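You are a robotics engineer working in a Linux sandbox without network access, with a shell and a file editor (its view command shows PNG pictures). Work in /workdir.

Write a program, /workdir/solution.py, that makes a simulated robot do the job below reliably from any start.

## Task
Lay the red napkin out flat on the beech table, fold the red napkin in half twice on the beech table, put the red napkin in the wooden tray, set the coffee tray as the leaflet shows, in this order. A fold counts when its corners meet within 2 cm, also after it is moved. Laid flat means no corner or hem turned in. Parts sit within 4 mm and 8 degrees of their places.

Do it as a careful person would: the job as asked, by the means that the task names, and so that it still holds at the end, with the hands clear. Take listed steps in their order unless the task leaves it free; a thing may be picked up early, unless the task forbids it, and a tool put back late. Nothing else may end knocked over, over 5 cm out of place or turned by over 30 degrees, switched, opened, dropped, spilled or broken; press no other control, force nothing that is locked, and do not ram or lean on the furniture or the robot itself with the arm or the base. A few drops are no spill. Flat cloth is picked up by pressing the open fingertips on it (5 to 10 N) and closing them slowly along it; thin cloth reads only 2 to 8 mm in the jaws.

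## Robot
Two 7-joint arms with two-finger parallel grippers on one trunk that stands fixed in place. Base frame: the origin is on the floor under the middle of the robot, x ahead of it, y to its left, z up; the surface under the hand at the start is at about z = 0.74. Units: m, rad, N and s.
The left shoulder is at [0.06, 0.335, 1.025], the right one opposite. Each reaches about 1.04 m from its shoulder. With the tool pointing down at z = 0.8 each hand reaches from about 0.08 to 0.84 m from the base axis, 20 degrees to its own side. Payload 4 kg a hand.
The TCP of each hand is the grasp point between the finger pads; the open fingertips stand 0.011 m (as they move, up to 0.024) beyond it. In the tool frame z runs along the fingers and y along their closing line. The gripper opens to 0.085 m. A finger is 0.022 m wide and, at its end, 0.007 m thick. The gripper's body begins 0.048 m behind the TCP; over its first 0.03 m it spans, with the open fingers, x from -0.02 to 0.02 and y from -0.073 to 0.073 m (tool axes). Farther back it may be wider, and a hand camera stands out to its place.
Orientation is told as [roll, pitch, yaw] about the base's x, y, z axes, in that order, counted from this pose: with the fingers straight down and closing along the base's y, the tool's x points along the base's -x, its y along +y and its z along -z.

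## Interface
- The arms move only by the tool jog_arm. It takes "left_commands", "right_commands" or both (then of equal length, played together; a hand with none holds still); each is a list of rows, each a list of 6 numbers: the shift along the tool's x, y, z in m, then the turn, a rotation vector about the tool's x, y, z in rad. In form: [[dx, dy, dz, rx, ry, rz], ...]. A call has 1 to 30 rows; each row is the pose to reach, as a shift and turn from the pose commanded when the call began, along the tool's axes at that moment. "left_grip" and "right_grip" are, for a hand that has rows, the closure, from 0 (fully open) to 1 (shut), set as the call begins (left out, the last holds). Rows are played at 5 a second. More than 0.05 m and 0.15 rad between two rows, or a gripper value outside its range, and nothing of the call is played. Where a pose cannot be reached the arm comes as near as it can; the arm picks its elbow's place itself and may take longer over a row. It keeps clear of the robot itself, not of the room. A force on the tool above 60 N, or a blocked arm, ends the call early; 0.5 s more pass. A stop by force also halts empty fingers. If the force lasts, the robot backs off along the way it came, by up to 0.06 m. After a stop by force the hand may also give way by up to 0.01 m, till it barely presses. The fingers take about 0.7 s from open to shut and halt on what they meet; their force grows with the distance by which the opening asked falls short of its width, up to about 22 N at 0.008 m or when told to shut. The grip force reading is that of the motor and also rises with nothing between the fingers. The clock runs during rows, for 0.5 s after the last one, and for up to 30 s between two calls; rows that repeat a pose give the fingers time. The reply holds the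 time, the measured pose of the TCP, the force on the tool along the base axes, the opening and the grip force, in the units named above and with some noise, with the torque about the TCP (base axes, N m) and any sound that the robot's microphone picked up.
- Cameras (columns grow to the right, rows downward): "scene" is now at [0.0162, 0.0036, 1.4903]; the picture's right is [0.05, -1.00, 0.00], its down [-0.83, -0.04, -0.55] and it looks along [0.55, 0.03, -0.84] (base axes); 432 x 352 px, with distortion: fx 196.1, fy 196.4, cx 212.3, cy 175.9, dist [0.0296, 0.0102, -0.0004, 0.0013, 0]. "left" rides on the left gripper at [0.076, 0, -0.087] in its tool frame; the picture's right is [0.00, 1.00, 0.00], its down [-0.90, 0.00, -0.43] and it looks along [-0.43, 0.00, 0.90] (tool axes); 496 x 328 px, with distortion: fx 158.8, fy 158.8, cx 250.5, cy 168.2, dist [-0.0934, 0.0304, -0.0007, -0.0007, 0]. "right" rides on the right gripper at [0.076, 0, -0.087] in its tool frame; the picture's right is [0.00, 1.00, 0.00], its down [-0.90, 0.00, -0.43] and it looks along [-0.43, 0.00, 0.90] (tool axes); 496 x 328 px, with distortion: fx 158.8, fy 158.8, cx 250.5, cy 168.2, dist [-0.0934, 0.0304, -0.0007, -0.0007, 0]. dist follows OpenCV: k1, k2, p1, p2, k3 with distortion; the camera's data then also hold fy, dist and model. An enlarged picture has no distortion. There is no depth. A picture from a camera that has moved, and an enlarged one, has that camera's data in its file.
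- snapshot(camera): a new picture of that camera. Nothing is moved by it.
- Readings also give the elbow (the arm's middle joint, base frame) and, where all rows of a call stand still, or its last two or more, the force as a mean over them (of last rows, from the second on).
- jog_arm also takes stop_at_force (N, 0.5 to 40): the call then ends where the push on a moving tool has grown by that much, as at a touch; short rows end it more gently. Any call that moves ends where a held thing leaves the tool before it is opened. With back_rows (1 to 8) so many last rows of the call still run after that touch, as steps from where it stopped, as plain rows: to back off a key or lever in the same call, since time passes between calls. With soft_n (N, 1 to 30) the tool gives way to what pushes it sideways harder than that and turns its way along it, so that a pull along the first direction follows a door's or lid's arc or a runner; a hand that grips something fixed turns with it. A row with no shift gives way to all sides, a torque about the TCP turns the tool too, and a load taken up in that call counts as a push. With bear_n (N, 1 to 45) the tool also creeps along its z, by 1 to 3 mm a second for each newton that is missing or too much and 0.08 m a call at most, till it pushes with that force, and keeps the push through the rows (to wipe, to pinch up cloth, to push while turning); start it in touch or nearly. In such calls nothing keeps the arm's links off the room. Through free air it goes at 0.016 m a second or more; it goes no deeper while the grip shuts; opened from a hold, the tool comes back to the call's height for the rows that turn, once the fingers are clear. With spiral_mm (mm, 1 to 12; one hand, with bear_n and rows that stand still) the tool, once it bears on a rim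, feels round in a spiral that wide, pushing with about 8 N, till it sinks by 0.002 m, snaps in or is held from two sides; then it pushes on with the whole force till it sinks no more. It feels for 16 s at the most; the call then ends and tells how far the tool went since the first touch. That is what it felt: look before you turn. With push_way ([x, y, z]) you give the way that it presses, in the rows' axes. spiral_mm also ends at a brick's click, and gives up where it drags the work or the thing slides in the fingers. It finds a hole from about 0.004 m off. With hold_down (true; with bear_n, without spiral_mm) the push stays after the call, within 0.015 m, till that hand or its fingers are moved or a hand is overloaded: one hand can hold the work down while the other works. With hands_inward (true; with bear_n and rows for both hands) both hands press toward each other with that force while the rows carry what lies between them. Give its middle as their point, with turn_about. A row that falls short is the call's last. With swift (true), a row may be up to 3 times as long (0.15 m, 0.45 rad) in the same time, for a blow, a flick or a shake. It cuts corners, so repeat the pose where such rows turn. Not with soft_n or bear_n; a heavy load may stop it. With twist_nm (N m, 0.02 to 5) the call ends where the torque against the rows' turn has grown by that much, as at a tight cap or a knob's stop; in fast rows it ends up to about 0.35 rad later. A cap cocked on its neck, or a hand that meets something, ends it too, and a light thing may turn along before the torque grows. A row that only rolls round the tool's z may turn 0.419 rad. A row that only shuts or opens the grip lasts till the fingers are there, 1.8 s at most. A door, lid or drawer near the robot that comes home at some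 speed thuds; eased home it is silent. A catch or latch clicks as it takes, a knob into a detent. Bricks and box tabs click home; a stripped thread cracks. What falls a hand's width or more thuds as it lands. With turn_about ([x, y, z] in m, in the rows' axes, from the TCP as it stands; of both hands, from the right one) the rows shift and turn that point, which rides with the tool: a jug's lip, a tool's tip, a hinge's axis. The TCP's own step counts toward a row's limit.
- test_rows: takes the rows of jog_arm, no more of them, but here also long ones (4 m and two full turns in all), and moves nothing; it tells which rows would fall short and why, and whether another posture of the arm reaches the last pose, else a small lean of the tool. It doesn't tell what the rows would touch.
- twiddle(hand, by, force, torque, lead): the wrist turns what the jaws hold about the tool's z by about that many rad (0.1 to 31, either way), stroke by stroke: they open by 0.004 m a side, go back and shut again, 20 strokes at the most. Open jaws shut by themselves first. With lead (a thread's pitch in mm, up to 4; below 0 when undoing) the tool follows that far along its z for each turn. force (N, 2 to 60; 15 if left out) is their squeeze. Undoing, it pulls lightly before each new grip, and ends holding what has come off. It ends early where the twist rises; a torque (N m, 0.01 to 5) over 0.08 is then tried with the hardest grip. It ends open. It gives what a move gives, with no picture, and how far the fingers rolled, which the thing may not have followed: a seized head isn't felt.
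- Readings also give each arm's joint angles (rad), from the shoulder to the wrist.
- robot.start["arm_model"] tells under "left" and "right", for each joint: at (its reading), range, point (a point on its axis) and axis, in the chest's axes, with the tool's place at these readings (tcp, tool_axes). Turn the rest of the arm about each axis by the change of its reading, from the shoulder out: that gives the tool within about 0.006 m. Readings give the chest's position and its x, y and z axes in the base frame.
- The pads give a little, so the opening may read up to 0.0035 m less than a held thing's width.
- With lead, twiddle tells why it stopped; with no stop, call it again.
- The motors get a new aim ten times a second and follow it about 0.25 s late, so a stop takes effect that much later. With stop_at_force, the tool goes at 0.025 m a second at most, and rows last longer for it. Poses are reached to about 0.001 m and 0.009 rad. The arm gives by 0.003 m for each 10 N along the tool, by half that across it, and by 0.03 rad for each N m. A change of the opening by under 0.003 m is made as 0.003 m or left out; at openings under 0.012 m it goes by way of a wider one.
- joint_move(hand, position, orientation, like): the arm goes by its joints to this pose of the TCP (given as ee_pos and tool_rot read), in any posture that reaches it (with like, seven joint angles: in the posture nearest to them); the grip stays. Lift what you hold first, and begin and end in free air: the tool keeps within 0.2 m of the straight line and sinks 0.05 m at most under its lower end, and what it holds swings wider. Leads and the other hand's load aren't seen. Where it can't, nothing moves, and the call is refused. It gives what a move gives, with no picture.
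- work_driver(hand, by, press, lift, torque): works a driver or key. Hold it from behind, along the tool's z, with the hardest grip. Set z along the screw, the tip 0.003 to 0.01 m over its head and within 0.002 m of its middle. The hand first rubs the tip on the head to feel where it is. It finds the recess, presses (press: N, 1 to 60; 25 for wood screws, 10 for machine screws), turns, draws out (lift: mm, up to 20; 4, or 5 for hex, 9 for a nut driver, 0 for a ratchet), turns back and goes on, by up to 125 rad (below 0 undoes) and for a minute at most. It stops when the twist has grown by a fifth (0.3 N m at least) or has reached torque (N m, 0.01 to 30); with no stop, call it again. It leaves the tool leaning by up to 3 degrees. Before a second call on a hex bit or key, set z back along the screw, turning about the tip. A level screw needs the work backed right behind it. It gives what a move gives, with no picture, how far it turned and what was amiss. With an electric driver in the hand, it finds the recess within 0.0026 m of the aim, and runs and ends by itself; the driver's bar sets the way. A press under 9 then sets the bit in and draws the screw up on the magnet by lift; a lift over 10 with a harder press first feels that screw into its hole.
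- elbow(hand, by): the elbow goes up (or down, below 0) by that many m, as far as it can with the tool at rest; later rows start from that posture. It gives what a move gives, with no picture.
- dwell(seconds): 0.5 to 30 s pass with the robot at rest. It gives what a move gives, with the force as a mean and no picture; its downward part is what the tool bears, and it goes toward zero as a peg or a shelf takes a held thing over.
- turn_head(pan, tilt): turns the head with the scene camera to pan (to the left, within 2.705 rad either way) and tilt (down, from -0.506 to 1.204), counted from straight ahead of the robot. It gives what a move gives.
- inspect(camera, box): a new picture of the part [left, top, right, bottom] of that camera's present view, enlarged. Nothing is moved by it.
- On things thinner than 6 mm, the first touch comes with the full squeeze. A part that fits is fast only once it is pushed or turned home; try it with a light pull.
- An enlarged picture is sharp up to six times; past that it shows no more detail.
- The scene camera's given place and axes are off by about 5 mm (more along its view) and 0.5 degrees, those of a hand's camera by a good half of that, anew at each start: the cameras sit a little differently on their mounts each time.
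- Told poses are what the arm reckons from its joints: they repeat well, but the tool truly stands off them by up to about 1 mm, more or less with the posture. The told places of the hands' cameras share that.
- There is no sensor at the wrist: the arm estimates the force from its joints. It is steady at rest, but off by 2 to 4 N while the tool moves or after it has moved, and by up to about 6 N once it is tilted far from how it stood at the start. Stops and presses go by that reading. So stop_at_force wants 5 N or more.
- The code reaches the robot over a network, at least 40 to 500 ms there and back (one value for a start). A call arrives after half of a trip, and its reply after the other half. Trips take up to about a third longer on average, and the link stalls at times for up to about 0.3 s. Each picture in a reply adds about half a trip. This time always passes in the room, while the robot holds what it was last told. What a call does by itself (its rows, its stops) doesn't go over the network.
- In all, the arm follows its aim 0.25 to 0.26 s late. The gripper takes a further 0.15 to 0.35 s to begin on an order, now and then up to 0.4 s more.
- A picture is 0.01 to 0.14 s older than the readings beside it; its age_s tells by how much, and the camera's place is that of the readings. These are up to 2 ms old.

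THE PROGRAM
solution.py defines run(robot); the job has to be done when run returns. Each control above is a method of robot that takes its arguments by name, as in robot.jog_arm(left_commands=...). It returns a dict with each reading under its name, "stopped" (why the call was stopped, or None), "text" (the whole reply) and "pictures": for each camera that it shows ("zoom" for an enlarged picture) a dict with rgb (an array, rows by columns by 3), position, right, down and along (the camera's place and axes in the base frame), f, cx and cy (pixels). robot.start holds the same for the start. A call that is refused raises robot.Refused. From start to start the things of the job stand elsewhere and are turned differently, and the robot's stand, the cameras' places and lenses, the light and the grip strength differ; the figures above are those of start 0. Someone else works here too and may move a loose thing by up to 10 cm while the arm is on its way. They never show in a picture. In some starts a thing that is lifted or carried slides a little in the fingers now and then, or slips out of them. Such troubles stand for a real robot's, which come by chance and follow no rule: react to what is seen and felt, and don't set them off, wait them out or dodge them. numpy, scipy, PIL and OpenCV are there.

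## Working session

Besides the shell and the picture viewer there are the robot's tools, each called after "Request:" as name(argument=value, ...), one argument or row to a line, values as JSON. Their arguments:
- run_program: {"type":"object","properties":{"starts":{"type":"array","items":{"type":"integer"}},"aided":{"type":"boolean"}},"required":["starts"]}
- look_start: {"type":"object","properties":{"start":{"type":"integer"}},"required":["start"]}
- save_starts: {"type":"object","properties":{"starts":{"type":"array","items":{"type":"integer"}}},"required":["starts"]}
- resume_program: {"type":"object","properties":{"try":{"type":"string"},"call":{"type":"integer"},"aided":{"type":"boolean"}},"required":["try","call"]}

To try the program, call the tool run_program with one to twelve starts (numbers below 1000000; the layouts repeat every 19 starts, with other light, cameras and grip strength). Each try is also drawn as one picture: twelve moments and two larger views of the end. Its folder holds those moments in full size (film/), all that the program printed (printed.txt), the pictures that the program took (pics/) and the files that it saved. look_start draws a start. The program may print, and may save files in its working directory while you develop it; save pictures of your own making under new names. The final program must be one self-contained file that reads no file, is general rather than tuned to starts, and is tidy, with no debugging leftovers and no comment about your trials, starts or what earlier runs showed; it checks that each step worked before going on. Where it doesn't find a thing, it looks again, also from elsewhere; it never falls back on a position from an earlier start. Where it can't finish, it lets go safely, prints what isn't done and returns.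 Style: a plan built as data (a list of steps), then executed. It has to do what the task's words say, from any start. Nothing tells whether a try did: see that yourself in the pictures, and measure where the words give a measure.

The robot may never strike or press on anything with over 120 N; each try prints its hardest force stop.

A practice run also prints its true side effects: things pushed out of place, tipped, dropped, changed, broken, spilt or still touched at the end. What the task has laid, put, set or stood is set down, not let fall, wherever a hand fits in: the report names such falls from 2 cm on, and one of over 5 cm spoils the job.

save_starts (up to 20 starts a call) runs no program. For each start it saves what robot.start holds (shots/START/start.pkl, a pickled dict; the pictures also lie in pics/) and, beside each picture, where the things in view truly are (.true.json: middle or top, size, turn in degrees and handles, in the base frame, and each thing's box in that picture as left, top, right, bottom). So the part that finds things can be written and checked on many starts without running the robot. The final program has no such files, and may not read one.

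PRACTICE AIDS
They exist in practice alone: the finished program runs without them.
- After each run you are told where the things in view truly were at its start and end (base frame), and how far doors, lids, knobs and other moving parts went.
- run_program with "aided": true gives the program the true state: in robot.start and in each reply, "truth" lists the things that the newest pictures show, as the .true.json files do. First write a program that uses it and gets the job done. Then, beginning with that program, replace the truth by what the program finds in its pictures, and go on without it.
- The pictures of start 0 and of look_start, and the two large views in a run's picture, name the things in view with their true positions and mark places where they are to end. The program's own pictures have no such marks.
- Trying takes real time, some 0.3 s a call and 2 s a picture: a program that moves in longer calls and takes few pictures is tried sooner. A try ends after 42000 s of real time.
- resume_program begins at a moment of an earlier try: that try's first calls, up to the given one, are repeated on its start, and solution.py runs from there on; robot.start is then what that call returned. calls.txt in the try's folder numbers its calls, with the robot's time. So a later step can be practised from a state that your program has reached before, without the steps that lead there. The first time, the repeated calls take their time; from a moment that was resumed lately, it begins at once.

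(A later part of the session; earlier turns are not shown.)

```bash
cd /workdir; cat src/50_partvis.py
```

```text
# ---------------------------------------------------------------- seeing the coffee things

FLOOR_Z = 0.744          # of the copper tray and of the crockery tray


def ramp(value, low, high):
    return np.clip((value - low) / (high - low), 0, 1)


def ring_of_points(radius, z, count):
    """Points round a level circle about the origin, and the circle's direction at each."""
    angles = np.linspace(0, 2 * np.pi, count, endpoint=False)
    return at_height(radius * unit(angles).T, z), at_height(unit(angles + np.pi / 2).T, 0.0)


def line_of_points(first, last, count=8):
    return np.linspace(first, last, count), np.tile(direction(np.subtract(last, first)), (count, 1))


def joined(curves):
    return tuple(np.concatenate(part) for part in zip(*curves))


class View:
    """A picture prepared for matching: which way its edges run, whatever their contrast, and its tints."""

    def __init__(self, picture, blur=1.0):
        self.picture = picture
        image = cv2.GaussianBlur(np.log(picture.rgb.astype(np.float32) + 20), (0, 0), blur)
        down, right = np.gradient(image, axis=(0, 1))
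        xx, yy, xy = (cv2.GaussianBlur((a * b).sum(axis=2), (0, 0), blur)
                      for a, b in ((right, right), (down, down), (right, down)))
        strength = 0.7 * (xx + yy) + 0.5 * cv2.GaussianBlur(xx + yy, (0, 0), 2.5 * blur) + (0.008 / blur) ** 2
        self.edges = (np.dstack([yy - xx, -2 * xy]) / strength[..., None]).astype(np.float32)
        rgb = cv2.GaussianBlur(picture.rgb.astype(np.float32), (0, 0), 0.7) + 4
        red, yellow = np.log(rgb[..., 0] / rgb[..., 1]), np.log(rgb[..., 1] / rgb[..., 2])
        self.tints = {"white": ramp(np.abs(red) + np.abs(yellow), 0.42, 0.26) * ramp(rgb[..., 1], 50, 90),
                      "pink": ramp(np.abs(yellow), 0.25, 0.12) * ramp(red, -0.2, -0.08),
                      "brass": ramp(yellow, 0.45, 0.7) * ramp(red, 0.05, 0.2),
                      "lemon": ramp(yellow, 0.2, 0.45) * ramp(np.abs(red), 0.2, 0.12)}

    def edge_support(self, points, tangents):
        """For each point, up to about 1 if an edge runs through it along its tangent."""
        pixels = self.picture.project(points)
        x, y = np.moveaxis(self.picture.project(points + 0.001 * tangents) - pixels, -1, 0)
        edges = sample(self.edges, pixels)
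        agreement = (edges[..., 0] * (x * x - y * y) + edges[..., 1] * 2 * x * y) / (x * x + y * y + 1e-9)
        return agreement * self.picture.holds(pixels)

    def blank(self, points):
        """Forget the edges of something known that lies within these points."""
        hull = cv2.convexHull(np.round(self.picture.project(points)).astype(np.int32))
        cv2.fillConvexPoly(self.edges, hull, (0, 0))

    def tint(self, name, points):
        pixels = self.picture.project(points)
        return sample(self.tints[name], pixels) * self.picture.holds(pixels)


class Shape:
    """A round part, measured from the middle of its foot."""

    def __init__(self, radius, height, circles, tints=(), wall=None, marks=(), mark_tint=None, marks_face=(0, 0, 1),
                 period=None, least=0.6):
        self.radius, self.height, self.wall, self.period, self.least = radius, height, wall, period, least
        self.circles = joined(ring_of_points(r, z, count) for r, z, count in circles)
        self.tints = [(name, ring_of_points(r, z, 10)[0]) for name, r, z in tints]
        self.marks = joined(line_of_points(*mark) for mark in marks)
        self.mark_tint, self.marks_face = mark_tint, marks_face

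    def side_lines(self, eyes):
        """The wall's two outlines as seen from these places."""
        (r0, z0), (r1, z1) = self.wall
        heights = np.linspace(z0, z1, 8)
        radii = np.interp(heights, (z0, z1), (r0, r1))
        radius_at_eye = r0 + (r1 - r0) * (eyes[:, 2] - z0) / (z1 - z0)
        aside = np.arccos(np.clip(radius_at_eye / (length(eyes[:, :2]) + 1e-6), -1, 1))
        curves = []
        for sense in (1, -1):
            outward = unit(np.arctan2(eyes[:, 1], eyes[:, 0]) + sense * aside).T[:, None]
            points = at_height(outward * radii[:, None], heights)
            curves.append((points, np.broadcast_to((points[:, -1:] - points[:, :1]) / (z1 - z0), points.shape)))
        return curves

    def match(self, feet, axes, views):
        """How well the pictures bear out each of these poses: by outline, weighed down where the tints differ."""
        total = 0
        for view in views:
            curves = [tuple(np.broadcast_to(part, (len(feet), *part.shape)) for part in self.circles)]
            if self.wall:
                curves += self.side_lines(((view.picture.position - feet)[:, None] @ axes)[:, 0])
            points, tangents = (np.concatenate(part, axis=1) @ np.swapaxes(axes, -1, -2) for part in zip(*curves))
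            score = view.edge_support(feet[:, None] + points, tangents).mean(axis=1)
            for name, probes in self.tints:
                share = view.tint(name, feet[:, None] + probes @ np.swapaxes(axes, -1, -2)).mean(axis=1)
                score = score * ramp(share, -0.1, 0.5)
            total = total + score / len(views)
        return total


SQUARE = ((1, 1), (-1, 1), (-1, -1), (1, -1), (1, 1))
SWEET = [(0.0095 * x, 0.0095 * y, 0.016) for x, y in SQUARE]
LABEL = [(0.0074 * x, -0.0153, 0.031 + 0.003 * z) for x, z in SQUARE]
SHAPES = {
    "saucer": Shape(0.046, 0.020, [(0.0458, 0.0195, 40), (0.0444, 0.0198, 30), (0.0432, 0.019, 30), (0.020, 0.008, 16)],
                    [("white", 0.032, 0.011), ("white", 0.010, 0.006)]),
    "cup": Shape(0.0285, 0.055, [(0.0285, 0.055, 40), (0.026, 0.055, 30)], [("white", 0.018, 0.055)],
                 marks=[((0.033, y, 0.046), (0.042, y, 0.044)) for y in (0.003, -0.003)],
                 mark_tint=("white", (0.034, 0, 0.046), (0.043, 0, 0.044)), period=2 * np.pi),
    "tumbler": Shape(0.025, 0.072, [(0.024, 0.071, 40), (0.021, 0.001, 20)], wall=((0.0215, 0.008), (0.0245, 0.066)),
                     least=0.42),
    "dish": Shape(0.027, 0.027, [(0.0269, 0.027, 32), (0.0247, 0.027, 24)],
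                  [("brass", 0.022, 0.026), ("pink", 0.005, 0.016)],
                  marks=itertools.pairwise(SWEET), period=np.pi / 2),
    "lid": Shape(0.0275, 0.046, [(0.027, 0.0066, 40), (0.0064, 0.040, 12)],
                 [("brass", 0.020, 0.018), ("brass", 0.010, 0.026)]),
    "bottle": Shape(0.015, 0.080, [(0.015, 0.052, 24), (0.0076, 0.0775, 24)], [("lemon", 0.012, 0.056)],
                    wall=((0.015, 0.012), (0.015, 0.048)), marks=itertools.pairwise(LABEL),
                    mark_tint=("white", (-0.0065, -0.0153, 0.031), (0.0065, -0.0153, 0.031)), marks_face=(0, -1, 0),
                    period=2 * np.pi),
}


class Part:
    """Where one of the coffee things is: the middle of its foot, and its axes as a matrix's columns."""

    def __init__(self, name, foot, axes, score=0.0):
        self.name, self.shape = name, SHAPES[name]
        self.foot, self.axes, self.score = np.array(foot, float), axes, score

    @property
    def turn(self):
        return heading(self.axes[:, 0])

    @property
    def tilt(self):
        return float(np.arccos(min(self.axes[2, 2], 1.0)))

    def place(self, local):
        return self.foot + np.asarray(local) @ self.axes.T

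    def bounds(self, margin):
        """Points that a picture has to hold to show the part with this margin."""
        return self.place(np.concatenate([ring_of_points(self.shape.radius + margin, z, 12)[0]
                                          for z in (0.0, self.shape.height)]))

    def best_of(self, twists, views, pivot=None):
        """The part after the best matching of these shifts and turns about the pivot, or about its top."""
        turns = Rotation.from_rotvec(twists[:, 3:]).as_matrix()
        pivot = self.place((0, 0, 0.9 * self.shape.height)) if pivot is None else pivot
        feet, axes = pivot + twists[:, :3] + turns @ (self.foot - pivot), turns @ self.axes
        scores = self.shape.match(feet, axes, views)
        best = np.argmax(scores)
        return Part(self.name, feet[best], axes[best], float(scores[best]))

    def fitted(self, views, reach, free=2):
        """The pose near this one that matches best. Its first so many of x, y, z and two tilts may change."""
        scale = np.array([1, 1, 1, 25, 25, 0]) * np.eye(6)
        part = self.best_of(lattice(scale[:2] * 0.001, round(reach / 0.001)), views)
        for step in (0.001, 0.0005, 0.00025):
            for _ in range(12):
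                before, part = part.score, part.best_of(lattice(scale[:free] * step, 1), views)
                if part.score < before + 1e-4:
                    break
        return part

    def with_marks_found(self, views):
        """The part turned about its axis to where its marks show best, or None if they do not show."""
        shape = self.shape
        angles = np.radians(np.arange(-180, 180)) * shape.period / (2 * np.pi)
        axes = self.axes @ Rotation.from_rotvec(angles[:, None] * [0, 0, 1]).as_matrix()
        points, tangents = (part @ np.swapaxes(axes, -1, -2) for part in shape.marks)
        total = 0
        for view in views:
            facing = axes @ shape.marks_face @ direction(view.picture.position - self.foot) > 0.25
            scores = view.edge_support(self.foot + points, tangents).mean(axis=1) * facing
            if shape.mark_tint:
                name, first, last = shape.mark_tint
                probes = self.foot + line_of_points(first, last)[0] @ np.swapaxes(axes, -1, -2)
                scores = scores * ramp(view.tint(name, probes).mean(axis=1), 0, 0.5)
            total = total + ndimage.gaussian_filter1d(scores, 2, mode="wrap")
        return Part(self.name, self.foot, axes[np.argmax(total)], self.score) if total.max() > 0.25 else None


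def upright(turn):
    return Rotation.from_rotvec((0, 0, turn)).as_matrix()


def parts_in(view, feet, names):
    """Those of these parts that stand at any of these places. The plainest are found first and then left out."""
    found = {}
    for name in sorted(names, key=("saucer", "dish", "cup", "lid", "bottle", "tumbler").index):
        scores = SHAPES[name].match(feet, np.eye(3)[None], [view])
        part = Part(name, feet[np.argmax(scores)], np.eye(3)).fitted([view], 0.002)
        if part.score > SHAPES[name].least:
            found[name] = part
            view.blank(part.bounds(0.002))
    return found


# For each part that stands on the copper tray: the middle of its ring, in the tray's axes, and the inner radius.
RINGS = {"saucer": ((-0.064, 0.0), 0.027), "tumbler": ((0.042, 0.036), 0.022),
         "dish": ((0.086, -0.024), 0.021), "bottle": ((0.016, -0.044), 0.016)}
TRAY_RIM = joined(line_of_points((sense * x0, sense * y0, FLOOR_Z), (sense * x1, sense * y1, FLOOR_Z), 9)
                  for sense in (1, -1) for inset in (0.001, 0.005)
                  for x0, y0, x1, y1 in ((-0.09, 0.075 - inset, 0.09, 0.075 - inset),
                                         (0.125 - inset, -0.04, 0.125 - inset, 0.04)))


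def ring_in(picture, xy, radius, reach):
    """The middle of the ring near this place, found by its dark inner wall, or None."""
    step, margin = 0.0005, radius + 0.004
    view = TopView(picture, xy - margin - reach, xy + margin + reach, step, FLOOR_Z)
    dark = cv2.morphologyEx(np.log(view.rgb[..., :2].sum(axis=2)), cv2.MORPH_BLACKHAT, np.ones((9, 9), np.uint8))
    half = int(margin / step)
    off = np.hypot(*np.mgrid[-half:half + 1, -half:half + 1]) * step - radius
    line, beside = (np.exp(-(off / width) ** 2) for width in (0.0008, 0.002))
    kernel = (line / line.sum() - beside / beside.sum()).astype(np.float32)
    response = cv2.matchTemplate(dark / (dark + 0.05) * view.seen, kernel, cv2.TM_CCORR)
    _, score, _, pixel = cv2.minMaxLoc(cv2.resize(response, None, fx=4, fy=4, interpolation=cv2.INTER_CUBIC))
    return view.place((np.array(pixel) + 0.5) / 4 - 0.5 + half) if score > 0.085 else None


def tray_in(view, tray, reach):
    """The pose within this reach of the copper tray's known one at which its rim shows best, and how well."""
    best = np.array([*tray.centre, tray.yaw])
    for step, count in ((0.004, round(reach / 0.004)), (0.002, 2), (0.0007, 2)):
        shifts = lattice(np.eye(2) * step, count)
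        options = []
        for yaw in best[2] + 10 * step * np.arange(-min(count, 8), min(count, 8) + 1):
            points, tangents = (part @ upright(yaw).T for part in TRAY_RIM)
            scores = view.edge_support(at_height(best[:2] + shifts, 0.0)[:, None] + points, tangents).mean(axis=1)
            options.append((scores.max(), *(best[:2] + shifts[np.argmax(scores)]), yaw))
        score, *best = max(options)
    return Box(best[:2], best[2], tray.size), score
```

```bash
cd /workdir; cat src/55_coffee.py
```

```text
# ---------------------------------------------------------------- finding the coffee things

PART_TRAYS = ("crockery tray", "coffee tray")
SEATS = {"cup": ("saucer", 0.005), "lid": ("dish", 0.0215)}   # what these stand on, and how high above its foot

# The radii and heights of upright cylinders that cover each part, however it is turned.
HULLS = {"saucer": [(0.046, 0.020)], "cup": [(0.0285, 0.055), (0.046, 0.050)], "tumbler": [(0.025, 0.072)],
         "dish": [(0.027, 0.027)], "lid": [(0.0275, 0.018), (0.018, 0.028), (0.007, 0.046)],
         "bottle": [(0.015, 0.060), (0.008, 0.080)]}
CUP_HANDLE = (0.037, 0.0, 0.050)


def hand_points(gap):
    """Points on the outside of the fingers, the hand's body and its camera, in the tool's axes."""
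    finger = ((0, 0), (0.008, 0), (0.008, 0.015), (0.011, 0.03), (0.022, 0.04), (0.031, 0.05), (0.033, 0.075))
    return np.array([(x, sense * (gap / 2 + out), fingertip(gap) - back)
                     for out, back in finger for sense in (1, -1) for x in (-0.012, 0, 0.012)]
                    + [(x, sense * y, z) for x in (-0.02, 0, 0.02) for sense in (1, -1)
                       for y, z in ((0.053 + gap / 5, -0.043), (0.07, -0.06), (0.07, -0.09))]
                    + [(x, y, -0.065) for x in (-0.03, 0.03, 0.065, 0.10) for y in (-0.025, 0, 0.025)]
                    + [(x, y, z) for x in (-0.045, 0.045) for y in (-0.045, 0.045) for z in (-0.12, -0.2)])


def obstacles(job, name):
    """Cylinders that cover the other parts, as rows of x, y, top and radius."""
    return [(*part.place((0, 0, height)), radius)
            for part in job.parts.values() if part.name != name for radius, height in HULLS[part.name]]


def strain(job, tool, outline, posts):
    """How ill a pose suits the right arm: not at all if it is within reach and the outline clears these cylinders."""
    reach = wrist_reach("right", tool)
    points = tool[:3] + outline @ axes_of(tool).T
    xy, z = points[:, :2], points[:, 2]
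    things = job.room.things
    room = np.min([things["leaflet"].outside_by(xy) + 0.3 * (z - TABLE_Z) - 0.01]
                  + [np.maximum(np.abs(things[tray].outside_by(xy)), z - FLOOR_Z) for tray in PART_TRAYS]
                  + [np.maximum(length(xy - (x, y)) - radius, z - top) for x, y, top, radius in posts])
    beyond = max(WRIST_NEAREST + 0.005 - reach, reach - 0.68, 0.28 - length(wrist_of(tool)[:2]), 0)
    return (beyond / 0.015) ** 2 + (max(0.015 - room, 0) / 0.012) ** 2 + 3 * (not yaw_allowed("right", tool))


def stand_over(job, xy, z, facing=None):
    """Hold the right hand's camera nearly over this place, at a yaw that suits the arm and lets it see this heading."""
    rig = job.rig
    now = rig.aim["right"]

    def cost(tool):
        near_leaflet = job.room.things["leaflet"].outside_by(hand_discs(tool)[:2]).min()
        blind = facing is not None and abs(wrap(tool[5] - facing)) > 1.5
        return (50 * max(wrist_reach("right", tool) - 0.66, 0) + 3 * (not yaw_allowed("right", tool)) + blind
                + 30 * max(0.03 - near_leaflet, 0) + 0.1 * abs(tool[5] - now[5]))

    tool = min((pose(xy + 0.05 * unit(yaw), z, yaw) for yaw in np.radians(np.arange(-300, 1, 30))), key=cost)
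    rig.dash({"right": [shifted(now, max(0.90 - now[2], 0)), leaned_into_reach("right", tool)]}, {"right": FULL_GAP})


def floor_under(job, name, xy):
    """The height of a part's foot if it stands here."""
    base, rise = SEATS.get(name, (None, 0))
    if base in job.parts and length(job.parts[base].foot[:2] - xy) < 0.015:
        return job.parts[base].foot[2] + rise
    on_tray = min(job.room.things[tray].outside_by(xy) for tray in PART_TRAYS) < 0.005
    return FLOOR_Z if on_tray else TABLE_Z


def look_over(job, xy):
    """Note where the parts that are not yet set stand about this place. Returns those that show."""
    stand_over(job, xy, 0.98)
    view = View(job.rig.snapshot("right"), 0.8)
    for name in job.parts_set:
        view.blank(job.parts[name].bounds(0.002))
    feet = at_height(xy + lattice(np.eye(2) * 0.003, 60), FLOOR_Z)
    found = parts_in(view, feet, set(SHAPES) - set(job.parts_set))
    for name, part in found.items():
        part.axes = upright(job.parts[name].turn if name in job.parts else job.room.things["crockery tray"].yaw)
    job.parts.update(found)
    return found


def close_view(job, part, margin=0.015):
    return View(job.rig.enlarge("right", part.bounds(margin)), 1.2)


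def look_closely(job, rough):
    """The part's exact pose, from two pictures taken near where it is thought to be, or None."""
    rig, name = job.rig, rough.name
    stand_over(job, rough.foot[:2], 0.91)
    views = [close_view(job, rough, 0.025)]
    rig.dash({"right": shifted(rig.aim["right"], xy=-0.07 * unit(rig.aim["right"][5]))})
    views.append(close_view(job, rough, 0.025))
    foot = at_height(rough.foot[:2], floor_under(job, name, rough.foot[:2]))
    part = Part(name, foot, upright(rough.turn)).fitted(views, 0.012)
    leaning = part.fitted(views, 0.001, free=5)
    if leaning.tilt > np.radians(5) and leaning.score > part.score + 0.03:
        part = leaning
    if part.score < part.shape.least:
        return None
    if part.shape.period and name != "bottle":
        part = part.with_marks_found(views) or part
    job.parts[name] = part
    return part


def read_label(job, bottle):
    """The bottle, turned as its label shows when it is looked at from one side after another."""
    for aside in (0.0, np.pi / 2, -np.pi / 2, np.pi):
        facing = bottle.turn + np.pi / 2 + aside
        stand_over(job, bottle.foot[:2] - 0.1 * unit(facing), 0.88, facing)
        views = [close_view(job, bottle)]
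        seen = bottle.fitted(views, 0.003).with_marks_found(views)
        if seen:
            job.parts["bottle"] = Part("bottle", bottle.foot, seen.axes, bottle.score)
            return job.parts["bottle"]
    return None


def find_part(job, name):
    """Look for a part on the crockery tray, then where it was last, then all round."""
    crockery, tray = (job.room.things[tray].centre for tray in PART_TRAYS)
    last = [job.parts[name].foot[:2]] if name in job.parts else []
    around = [centre + (0, aside) for centre in (crockery, tray) for aside in (0.18, -0.18)]
    for xy in (crockery, *last, tray, crockery + (0.12, 0), *around):
        found = look_over(job, xy)
        part = look_closely(job, found[name]) if name in found else None
        if part and name == "bottle":
            part = read_label(job, part)
        if part:
            return part
    raise StepFailed(f"the {name} is not to be seen")


def move_coffee_tray(job, tray):
    """Note a new pose of the copper tray, and so of the parts on it."""
    old, job.room.things["coffee tray"] = job.room.things["coffee tray"], tray
    for part in map(job.parts.get, job.parts_set):
        part.foot[:2], part.axes = tray.place(old.local(part.foot[:2])), upright(tray.yaw - old.yaw) @ part.axes


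def track_coffee_tray(job):
    """Bring the copper tray's place up to date if its rim shows elsewhere. Tells whether it shows at all."""
    things = job.room.things
    tray, score = tray_in(View(job.rig.snapshot("right"), 0.8), things["coffee tray"], 0.11)
    if score > 0.55 and length(tray.corners() - things["coffee tray"].corners()).max() > 0.012:
        move_coffee_tray(job, tray)
    return score > 0.55


def rings_in(picture, tray):
    """The rings that show, each as its place on the tray and its pixel."""
    found = [(local, ring_in(picture, tray.place(local), radius, 0.014)) for local, radius in RINGS.values()]
    return [(local, picture.project(at_height(xy, FLOOR_Z))) for local, xy in found if xy is not None]


def gauge_camera(job):
    """See the copper tray's rings from three sides. That tells where the tray is and how the right camera sits."""
    rig, things = job.rig, job.room.things
    job.park()
    for _ in range(4):
        sightings = []
        for yaw in (-np.pi / 2, -np.pi, -0.3):
            rig.dash({"right": pose(things["coffee tray"].centre + 0.04 * unit(yaw), 0.93, yaw)})
            track_coffee_tray(job)
            tray = things["coffee tray"]
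            picture = rig.enlarge("right", at_height(tray.corners(), FLOOR_Z))
            if len(rings_in(picture, tray)) < 3 <= len(rings_in(picture, Box(tray.centre, tray.yaw + np.pi, tray.size))):
                tray.yaw += np.pi
            sightings += [(picture, *ring) for ring in rings_in(picture, tray)]

        def misfit(guess):
            box = Box(guess[:2], guess[2], tray.size)
            off = [picture.corrected(guess[3:]).project(at_height(box.place(local), FLOOR_Z)) - pixel
                   for picture, local, pixel in sightings]
            return np.concatenate([np.ravel(off) / 0.4, guess[3:6] / 0.003, guess[6:] / 0.005])

        if len(sightings) >= 7:
            fit = least_squares(misfit, [*tray.centre, tray.yaw, *np.zeros(6)], x_scale=0.001, loss="soft_l1", f_scale=2)
            scatter = np.percentile(np.abs(fit.fun[:-6]), 75)
            if scatter < 5:
                things["coffee tray"] = Box(fit.x[:2], fit.x[2], tray.size)
                rig.camera_error["right"] += fit.x[3:]
                if scatter < 2.3 and length(fit.x[3:6]) < 0.005:
                    return
    raise StepFailed("the rings on the coffee tray are not to be seen")


# ---------------------------------------------------------------- setting the coffee tray

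# For each part: its width in the jaws, the opening to come with, the radius and the height of the point to take it
# by, how far the tool leans outward there, and into how many ways to grip it a full turn is divided.
HOLDS = {"saucer": (0.003, 0.014, 0.0456, 0.0203, 0.56, 48), "cup": (0.057, 0.073, 0.0, 0.040, 0.0, 48),
         "tumbler": (0.048, 0.064, 0.0, 0.055, 0.0, 10), "dish": (0.054, 0.067, 0.0, 0.022, 0.0, 48),
         "lid": (0.0124, 0.030, 0.0, 0.040, 0.0, 24), "bottle": (0.030, 0.042, 0.0, 0.047, 0.0, 48)}
FINGER_OVERLAP = 0.010   # how far the fingertips go past that point


class Grip:
    """A way to hold a part: the tool's pose in the part's own axes."""

    def __init__(self, name, yaw, pitch):
        self.width, self.opening, radius, height, lean, _ = HOLDS[name]
        self.yaw, self.pitch = yaw, pitch
        straight = axes_of(pose((0, 0), 0, yaw, roll=-lean))
        self.axes = straight @ Rotation.from_rotvec((0, pitch, 0)).as_matrix()
        self.position = (at_height(radius * unit(yaw + np.pi / 2), height)
                         + (FINGER_OVERLAP - fingertip(self.width)) * self.axes[:, 2])
        self.way_out = -straight[:, 2] * (SHAPES[name].height - height + FINGER_OVERLAP + 0.015)

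    def tool(self, part, clear=False):
        """The tool's pose on the part, or just clear of it."""
        tool = pose_from(part.place(self.position + clear * self.way_out), part.axes @ self.axes, 0.0)
        middle = middle_yaw("right", wrist_of(tool))
        tool[5] = middle + wrap(tool[5] - middle)
        return tool

    def held(self, name, tool):
        """The part's pose while the tool holds it."""
        axes = axes_of(tool) @ self.axes.T
        return Part(name, tool[:3] - axes @ self.position, axes)

    def holds(self, gap):
        return gap > max(self.width - 0.008, 0.0007)


def place_of(job, name):
    """The pose that the leaflet gives a part."""
    tray = job.room.things["coffee tray"]
    if name in SEATS:
        base, rise = SEATS[name]
        return Part(name, job.parts[base].place((0, 0, rise)), upright(tray.yaw))
    return Part(name, at_height(tray.place(RINGS[name][0]), FLOOR_Z), upright(tray.yaw))


def choose_grip(job, part, goal):
    """The grip that suits both places best, and how much a plain round part is to be turned from its old lie."""
    _, opening, _, _, lean, ways = HOLDS[part.name]
    yaws, outline = 2 * np.pi * np.arange(ways) / ways, hand_points(opening)
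    twists = wrap(yaws[None, :] - yaws[:, None])
    posts = {where: obstacles(job, part.name) + [(*where.place(CUP_HANDLE), 0.009)] * (part.name == "cup")
             for where in (part, goal)}
    options = []
    for pitch in [0.0] if lean else np.linspace(-0.3, 0.3, 7):
        grips = [Grip(part.name, yaw, pitch) for yaw in yaws]
        here, there = (np.array([strain(job, grip.tool(where), outline, posts[where]) for grip in grips])
                       for where in (part, goal))
        costs = here[:, None] + there + (100 if part.shape.period else 1) * np.abs(twists) + 0.5 * abs(pitch)
        costs += 0.02 * np.abs([grip.tool(part)[5] + 1.0 for grip in grips])[:, None]
        first, last = np.unravel_index(np.argmin(costs), costs.shape)
        options.append((costs[first, last], grips[first], twists[first, last]))
    return min(options, key=lambda option: option[0])[1:]


def pick_up(job, part, grip):
    """Close the jaws on the part, if it is still there. Tells whether they hold it."""
    rig, clear = job.rig, grip.tool(part, clear=True)
    rig.dash({"right": shifted(clear, max(0.90 - clear[2], 0.0))}, {"right": grip.opening})
    rig.move({"right": clear}, speed=0.15, rest=1)
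    seen = part.fitted([close_view(job, part)], 0.008)
    if seen.score < 0.6 * part.shape.least or length(seen.foot - part.foot) > 0.004:
        return False
    if rig.move({"right": grip.tool(part)}, speed=0.025, rest=1, stop_at_force=8):
        rig.stay(["right"], gap=max(grip.width - 0.012, 0.0), rows=3)
        if grip.holds(rig.gap("right")) and rig.gap("right") < grip.width + 0.006:
            return True
        rig.stay(["right"], gap=grip.opening)
    rig.move({"right": clear}, speed=0.08)
    return False


def carry(job, part, grip, places):
    """Carry the part over these tool places, as low as is safe. Tells whether it is still held."""
    rig, start, posts = job.rig, job.rig.aim["right"], obstacles(job, part.name)
    load = Part(part.name, (0, 0, 0), np.eye(3)).bounds(0.016 if part.name == "cup" else 0.0)
    outline = np.concatenate([hand_points(grip.width), (load - grip.position) @ grip.axes])

    def route(z):
        return [shifted(tool, z - tool[2]) for tool in (start, *places)]

    def worst(z):
        return max(strain(job, tool, outline, posts)
                   for first, last in itertools.pairwise(route(z)) for tool in np.linspace(first, last, 12))

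    lowest = max(tool[2] for tool in places) + 0.03
    height = min(lowest + np.arange(0, 0.1, 0.01), key=lambda z: worst(z) + z)
    rig.move({"right": route(height)[:1]}, speed=0.08)
    if grip.holds(rig.gap("right")):
        rig.move({"right": route(height)[1:2]}, speed=0.15, spin=0.6, rest=1)
    job.parts[part.name] = grip.held(part.name, rig.aim["right"])
    return grip.holds(rig.gap("right"))


def sight_place(job, name):
    """Look at the ring or the part that this part is to stand on. Tells whether it is where it was thought."""
    rig, tray, goal = job.rig, job.room.things["coffee tray"], place_of(job, name)
    if name in SEATS:
        base = job.parts[SEATS[name][0]]
        seen = base.fitted([close_view(job, base)], 0.010)
        xy = seen.foot[:2] if seen.score > 0.6 * base.shape.least else None
    else:
        xy = ring_in(rig.enlarge("right", goal.bounds(0.015)), goal.foot[:2], RINGS[name][1], 0.014)
    if xy is None:
        return False
    shift = xy - goal.foot[:2]
    if length(shift) > 0.002:
        move_coffee_tray(job, Box(tray.centre + shift, tray.yaw, tray.size))
    return True


def set_down(job, name, grip, tool):
    """Lower the held part till it stands, with the tool at about this pose, and let go. Tells whether it got there."""
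    rig = job.rig
    above = shifted(tool, max(rig.aim["right"][2] - tool[2], 0.03))
    rig.move({"right": [above, shifted(tool, 0.03)]}, speed=0.12, rest=1)
    if rig.move({"right": shifted(tool, 0.005)}, speed=0.025, stop_at_force=6):
        rig.move({"right": shifted(tool, -0.001)}, speed=0.008, rest=1, stop_at_force=6)
    if rig.aim["right"][2] > tool[2] + 0.003 and grip.holds(rig.gap("right")) and "force" not in (rig.reply["stopped"] or ""):
        rig.move({"right": above}, speed=0.08, rest=1)
        return False
    job.parts[name] = grip.held(name, rig.aim["right"])
    rig.stay(["right"], gap=grip.opening, rows=2)
    clear = grip.tool(job.parts[name], clear=True)
    if not rig.move({"right": clear}, speed=0.06):
        rig.move({"right": clear}, speed=0.06)
    return True


def put_down(job, part, grip, twist):
    """Carry the part to its place and stand it there. Where that fails, stand it back where it was."""
    rig = job.rig

    def goal():
        place = place_of(job, part.name)
        return grip.tool(Part(part.name, place.foot, place.axes @ upright(twist)))

    for _ in range(4):
        if not carry(job, part, grip, [shifted(goal(), xy=0.055 * unit(goal()[5])), goal()]):
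            return
        sighted = sight_place(job, part.name)
        if sighted and set_down(job, part.name, grip, goal()):
            return
        rig.move({"right": shifted(rig.aim["right"], 0.06)}, speed=0.12, rest=1)
        if sighted:
            rig.repose("right", shifted(grip.tool(part), 0.16))
        else:
            track_coffee_tray(job)
    if carry(job, part, grip, [grip.tool(part)]) and not set_down(job, part.name, grip, grip.tool(part)):
        raise StepFailed(f"the {part.name} could not be set down")


def sits_at(part, goal, slack=1.0):
    """Whether a part stands at its place, with room to spare for the camera's error."""
    turn = wrap(part.turn - goal.turn, part.shape.period) if part.shape.period else 0.0
    return (length(part.foot - goal.foot) < 0.0025 * slack and abs(turn) < np.radians(5) * slack
            and part.tilt < np.radians(5) * slack)


def set_part(job, name):
    """Bring one part to its place on the coffee tray, and see that it stands there."""
    part = None
    for attempt in range(6):
        if job.rig.wound_up("right"):
            job.park(["right"])
        part = part or find_part(job, name)
        grip, twist = choose_grip(job, part, place_of(job, name))
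        if pick_up(job, part, grip):
            put_down(job, part, grip, twist)
        part = look_closely(job, job.parts[name])
        if part and sits_at(part, place_of(job, name), 1.0 + 0.12 * attempt):
            job.parts_set.append(name)
            return
    raise StepFailed(f"the {name} would not stand at its place")
```

```bash
cd /workdir; cat dev/w1.py; cat dev/mk.sh; cat dev/cy2.py; ls runs | sed 's/_.*//' | uniq -c | tail -20
```

```text
import builtins as _b
_SHORT={'find the things on the table':'survey','make room for the napkin':'room','lay the napkin out flat':'flat','fold the napkin in half':'fold1','fold the napkin in half again':'fold2','put the napkin in the wooden tray':'tray','slide the wooden tray back to its place':'back'}
def print(*a,**k):
    s=' '.join(map(str,a)); log('PRINT',s)
    m=re.match(r'(\d+) s, done: (.*)',s)
    if m:
        w=_SHORT.get(m[2]); n=TRUTH.get('red napkin')
        if w=='flat': LIMIT[0]=max(LIMIT[0],int(m[1])+130); _b.print('flat',m[1],n and n['lies_open'],end='; ')
        elif w=='fold1': _b.print(w,n and apart()[:2],end='; ')
        elif w in('fold2','tray'): _b.print(w,m[1],n and apart()[-1],end='; ')
        elif m[2].startswith('take the hands'): _b.print('end',m[1],end='; ')
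    else:
        if 'could not' in s: LIMIT[0]=FLAT_LIMIT
        _b.print(s,**{'end':'; ',**k})
FLAT_LIMIT=400
def run(robot):
    job=Job(Spy(robot)); log('START',_time.time()); LIMIT[0]=FLAT_LIMIT
    cut=PLAN.index(RETURN_TRAY)
    try:
        work_through(job,PLAN[:cut])
    except TimeUp: print('time up')
    except Exception: log(_tb.format_exc()); print(_tb.format_exc()[-300:])
    log('MID',_time.time(),job.rig.reply['time'])
    try:
        job.park(); work_through(job,PLAN[cut:])
        stand_over(job,job.room.things['coffee tray'].centre,0.98); job.rig.snapshot('right'); verdict(); job.park()
    except Exception: log(_tb.format_exc()); print(_tb.format_exc()[-300:])
    log('END',_time.time())
#!/bin/bash
# mk.sh experiment.py
cd /workdir; cat src/[1-8]*.py dev/wrap.py dev/wrapc.py dev/draw.py "$1" > solution.py; python3 -m py_compile solution.py && python3 -m pyflakes solution.py 2>/dev/null | grep -v redefinition | head
import sys,glob,re
# cy2.py run [starts] : one line per start, a token per look
for d in sorted(glob.glob('/workdir/runs/%s_start*'%sys.argv[1]),key=lambda d:int(d.split('start')[-1])):
    s=d.split('start')[-1]
    if len(sys.argv)>2 and s not in sys.argv[2:]: continue
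    out=[]; likes=[]; L=open(d+'/log.txt').read().split('\n')
    for i,l in enumerate(L):
        if l.startswith(('LOOK','INTO')):
            w=l.split(); t=L[i+1].split()
            out.append(' | %s:%d %s'%(w[1],float(w[5]),t[2][1:] if t and t[0]=='TRUE' and t[2]!='1.0' else '1.0'))
        elif l.startswith('PLAN'): out.append(' '+('OVER' if 'OVER' in l else ('H' if 'True' in l else '')+('<' if 'way -1' in l else '')))
        elif l.startswith('TAKE'): out.append(' '+''.join(k[0] for k in re.findall(r"\('(\w+)'",l)) if ',0)' not in l and ',.0)' not in l else ' S')
        elif l.startswith('  like'): likes.append(l.split()[1])
        elif l.startswith('NEAR'):
            if 'False' in l: out.append(' NN%s'%'/'.join(likes))
            likes=[]
        elif l.startswith('PRINT') and 'napkin' in l and 'room' not in l: out.append(' **'+('FAIL' if 'could' in l else 'OK')+'**')
        elif l.startswith('MID'): break
    print(s,re.sub(' +',' ',''.join(out)))
      1 020
      1 021
      1 022
      1 023
      1 024
      1 025
      1 026
      1 027
      1 028
      1 029
      1 030
      1 031
      6 032
     12 033
      1 034
      1 035
      1 036
      1 037
      1 038
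      1 039
```

```bash
cd /workdir; python3 dev/cy2.py 033; for d in runs/033_start*; do echo "$d: $(cat $d/printed.txt | head -c 700)"; done
```

```text
39  | 01:26 .25 ch NN0.86/0.45 | 02:35 .25 cf NN0.85/0.43 | 03:43 .25 cf | 04:77 .41 hc | 05:115 .52 H< cc | 06:145 .91 S S | 07:170 .95 H cc | 08:204 .97 S S | 09:229 1.0 **OK** | 10:229 1.0 ff | 11:256 .49 **OK** | 12:256 .49 f | 13:306 .28 **FAIL** | 14:306 .28 ff | 15:341 .29 ff | 16:374 .34 ch | 17:409 .58
40  | 01:36 .21 f | 02:59 .31 fc | 03:90 .56 H< ch | 04:121 .84 H cc | 05:156 .98 S NN0.95/0.49 | 06:161 .98 S NN0.95/0.49 | 07:167 .98 H cc | 08:196 .98 S S NN0.35 | 09:210 1.0 S NN0.95/0.51 | 10:216 1.0 OVER cc | 11:249 .8 S | 12:259 .81 H< cc | 13:286 .97 S S | 14:306 .98 **OK** | 15:306 .98 ff | 16:330 .52 **OK** | 17:330 .52 f | 18:371 .27 **OK** | 19:374 .27 f | 20:402 .26 **FAIL** | 21:406 .26 | 22:406 .26
43  | 01:41 .24 ff | 02:77 .72 H< cc | 03:105 .95 S S | 04:127 .99 H cc | 05:153 .97 S S | 06:175 .97 **OK** | 07:175 .97 ff | 08:202 .5 **OK** | 09:202 .5 f | 10:243 .27 **OK** | 11:246 .27 f | 12:274 .28 **FAIL** | 13:278 .28 | 14:278 .28 ff | 15:302 .27 | 16:302 .27 h | 17:331 .25 f | 18:356 .27 fc | 19:391 .56 H< ch | 20:423 .84
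44  | 01:28 .23 ff | 02:62 .3 ff | 03:96 .36 fh NN0.49 | 04:105 .36 fh NN0.37 | 05:115 .36 fh | 06:151 .35 f | 07:180 .25 ff | 08:212 .27 fh NN0.42 | 09:222 .27 ff NN0.36 | 10:230 .27 ff | 11:262 .31 hc | 12:303 .41 c | 13:332 .36 hc | 14:366 .64 H cc | 15:402 .44
46  | 01:40 .18 ff NN0.75/0.45 | 02:49 .18 ff NN0.43 | 03:58 .18 ff | 04:89 .46 hc | 05:122 .34 cf | 06:152 .46 h | 07:176 .29 cf | 08:207 .61 H< ch | 09:239 .91 S S | 10:263 .93 S S | 11:286 .97 **OK** | 12:286 .97 ff | 13:312 .5 **OK** | 14:312 .5 f | 15:359 .28 **FAIL** | 16:359 .28 ch | 17:400 .33
47  | 01:24 .22 hc NN0.41 | 02:33 .22 cf NN0.62/0.41 | 03:43 .22 fc | 04:77 .23 fc NN0.30 | 05:88 .23 fc NN0.32 | 06:99 .23 hh | 07:132 .24 fh NN0.36 | 08:137 .24 ff | 09:168 .48 c | 10:195 .39 H ch | 11:225 .8 H cc | 12:250 .97 S S | 13:271 .92 S S | 14:292 .97 **OK** | 15:292 .97 ff | 16:316 .52 **FAIL** | 17:316 .52 H ch | 18:347 .49 H< hc | 19:382 .45 H hc | 20:412 .43
48  | 01:20 .22 fh NN0.89/0.48 | 02:28 .22 hf NN0.83/0.49 | 03:35 .22 ff | 04:65 .2 ff | 05:94 .33 fh | 06:123 .35 f | 07:144 .25 hc | 08:182 .36 cf NN0.96/0.50 | 09:189 .36 cf NN0.96/0.51 | 10:196 .36 cf | 11:226 .41 cf | 12:253 .38 c NN0.41 | 13:261 .38 hc NN0.89/0.44 | 14:269 .38 fh | 15:299 .43 hc | 16:330 .37 hf | 17:359 .34 H< hc | 18:386 .85 H ch | 19:421 .89
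50  | 01:28 .22 ff | 02:62 .38 H< hc | 03:95 .8 H ch | 04:131 .78 H cc | 05:164 .96 S S NN-.05 | 06:181 .89 H hc | 07:214 .82 H cc | 08:246 .96 S S | 09:274 .91 S S | 10:300 .98 H ch | 11:333 .92 S NN0.89/-.07 | 12:341 .92 H cc | 13:375 .93 S S NN0.25 | 14:394 .95 S S NN0.17 | 15:415 .97
51  | 01:25 .24 cf NN0.71/0.45 | 02:32 .24 cf NN0.71/0.45 | 03:39 .24 cf | 04:74 .67 H< ch | 05:106 .87 H cc | 06:135 .86 H< cc | 07:164 .95 S S | 08:186 .98 **OK** | 09:186 .98 ff | 10:209 .5 **OK** | 11:209 .5 f | 12:256 .27 **FAIL** | 13:256 .27 ff | 14:288 .26 fc | 15:320 .53 H< hc | 16:353 .81 H< cc | 17:384 .89 S S | 18:407 .77
53  | 01:23 .24 cf NN0.72/0.46 | 02:30 .24 cf NN0.74/0.47 | 03:38 .24 cf | 04:69 .28 cf | 05:98 .41 hc | 06:132 .35 f | 07:160 .42 H hc | 08:186 .92 S S | 09:207 .94 **OK** | 10:207 .94 ff | 11:229 .49 **OK** | 12:229 .49 f | 13:268 .26 **FAIL** | 14:268 .26 fc NN0.48 | 15:277 .26 fc NN0.51 | 16:285 .26 fc | 17:315 .22 c NN0.21 | 18:323 .22 c NN0.44 | 19:328 .22 c | 20:354 .24 fc NN0.32 | 21:361 .24 c | 22:388 .22 f | 23:411 .2
54  | 01:25 .25 ff | 02:55 .26 hf NN0.76/0.48 | 03:61 .26 hf NN0.75/0.50 | 04:66 .26 hf | 05:100 .28 ff NN0.43 | 06:107 .28 ff | 07:138 .28 f | 08:165 .26 fh | 09:199 .4 fc | 10:240 .4 hf | 11:270 .48 f NN0.41 | 12:276 .48 fc | 13:309 .36 ch NN0.38 | 14:319 .36 cf | 15:349 .51 H< cc | 16:379 .83 H ch | 17:412 .93
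55  | 01:22 .26 ff | 02:54 .37 H< cc | 03:83 .39 cf | 04:119 .68 H cc | 05:144 .99 S S | 06:164 1.0 **OK** | 07:164 1.0 ff | 08:191 .54 **FAIL** | 09:191 .54 hh | 10:221 .48 hc | 11:252 .49 hc | 12:284 .22 h | 13:311 .32 hc | 14:341 .39 fc | 15:369 .37 hf | 16:406 .41
runs/033_start39: flat 229 1.0; fold1 [3, 4]; 307 s, could not fold the napkin in half again: the second fold is not true; time up; end 651; saucer [-0.2, 0.5] 0.744 0 0; cup [-0.2, 1.2] 0.749 0 0; tumbler [0.7, -0.9] 0.744 0 0; dish [0.9, 0.0] 0.744 1 0; lid [0.8, 1.0] 0.765 0 0; bottle [0.1, 0.0] 0.744 0 0; 
runs/033_start40: flat 307 0.98; fold1 [1, 6]; fold2 371 9; 403 s, could not put the napkin in the wooden tray: the napkin does not lie folded in the wooden tray; time up; end 613; saucer [1.0, 1.0] 0.744 0 0; cup [1.0, 0.8] 0.749 1 0; tumbler [-0.0, 0.0] 0.744 0 0; dish [0.0, 1.0] 0.744 0 0; lid [0.0, 2.0] 0.765 0 0; bottle [0.0, 0.0] 0.744 0 0; 
runs/033_start43: flat 175 0.97; fold1 [5, 8]; fold2 243 16; 274 s, could not put the napkin in the wooden tray: the napkin does not lie folded in the wooden tray; time up; end 647; saucer [-1.0, 0.0] 0.744 1 0; cup [-1.0, 0.8] 0.749 1 0; tumbler [-1.0, -1.0] 0.744 0 0; dish [0.0, -0.0] 0.744 0 0; lid [-1.0, -0.0] 0.765 98 0; bottle [0.0, 0.0] 0.744 0 0; 
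runs/033_start44: time up; 530 s, could not stand the cup on the saucer, handle to the right: the cup is not to be seen; saucer [0.9, 0.4] 0.744 0 0; cup [216.5, 301.6] 0.721 -31 75; tumbler [-48.5, 99.8] 0.744 8 0; dish [-12.3, 175.2] 0.744 8 0; lid [106.1, 191.0] 0.744 8 0; bottle [114.8, 222.3] 0.744 8 0; 
runs/033_start46: flat 286 0.97; fold1 [4, 8]; 360 s, could not fold the napkin in half again: the second fold is not true; time up; end 658; saucer [0.0, 1.0] 0.744 -9 0; cup [2.0, 2.3] 0.749 -2 0; tumbler [-1.0, -1.0] 0.744 0 0; dish [0.0, 0.0] 0.744 0 0; lid [0.0, 0.0] 0.765 7 0; bottle [0.0, 0.0] 0.744 0 0; 
runs/033_start47: flat 293 0.97; 316 s, could not fold the napkin in half: the first fold is not true; time up; end 666; saucer [1.0, 1.3] 0.744 0 0; cup [1.0, 1.8] 0.749 0 0; tumbler [-0.1, -0.1] 0.744 0 0; dish [-0.2, -0.5] 0.744 0 0; lid [0.9, 0.4] 0.765 0 0; bottle [-0.2, 1.1] 0.744 6 0; 
runs/033_start48: time up; end 624; saucer [-1.0, 1.0] 0.744 0 0; cup [-2.0, 0.2] 0.749 -1 0; tumbler [-0.0, -1.0] 0.744 -1 0; dish [-0.0, -2.0] 0.744 0 0; lid [1.0, -1.0] 0.765 2 0; bottle [-1.0, 0.0] 0.744 -3 0; 
runs/033_start50: time up; end 667; saucer [2.0, -1.1] 0.744 0 0; cup [2.0, -2.1] 0.749 1 0; tumbler [0.4, -1.3] 0.744 0 0; dish [1.4, -0.5] 0.744 0 0; lid [1.4, 0.5] 0.765 0 0; bottle [0.8, -0.7] 0.744 1 0; 
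runs/033_start51: flat 186 0.98; fold1 [3, 5]; 256 s, could not fold the napkin in half again: the second fold is not true; time up; end 625; saucer [-0.0, 0.1] 0.744 5 0; cup [1.0, 1.9] 0.749 0 0; tumbler [0.6, 0.3] 0.744 2 0; dish [0.6, 1.5] 0.744 0 0; lid [0.6, 1.5] 0.765 2 0; bottle [1.2, -0.3] 0.744 2 0; 
runs/033_start53: flat 207 0.94; fold1 [8, 79]; 268 s, could not fold the napkin in half again: the second fold is not true; time up; end 622; saucer [0.0, 2.0] 0.744 -9 0; cup [0.0, 2.0] 0.749 0 0; tumbler [-1.0, -0.0] 0.744 0 0; dish [0.0, -0.0] 0.744 0 0; lid [1.0, -0.0] 0.765 0 0; bottle [-1.0, 0.0] 0.744 1 0; 
runs/033_start54: time up; end 628; saucer [-1.0, -0.1] 0.744 168 0; cup [-1.0, 1.0] 0.749 0 0; tumbler [-0.6, -0.3] 0.744 2 0; dish [0.4, 1.5] 0.744 0 0; lid [0.4, 0.5] 0.765 2 0; bottle [0.8, 0.3] 0.744 0 0; 
runs/033_start55: flat 165 1.0; 191 s, could not fold the napkin in half: the first fold is not true; time up; end 611; saucer [-1.0, -0.1] 0.744 1 0; cup [-2.0, 1.2] 0.749 5 0; tumbler [-0.6, 0.7] 0.743 1 5; dish [-0.6, 0.5] 0.744 1 0; lid [-0.6, 1.5] 0.765 4 0; bottle [-0.2, 0.3] 0.744 5 0; 
```

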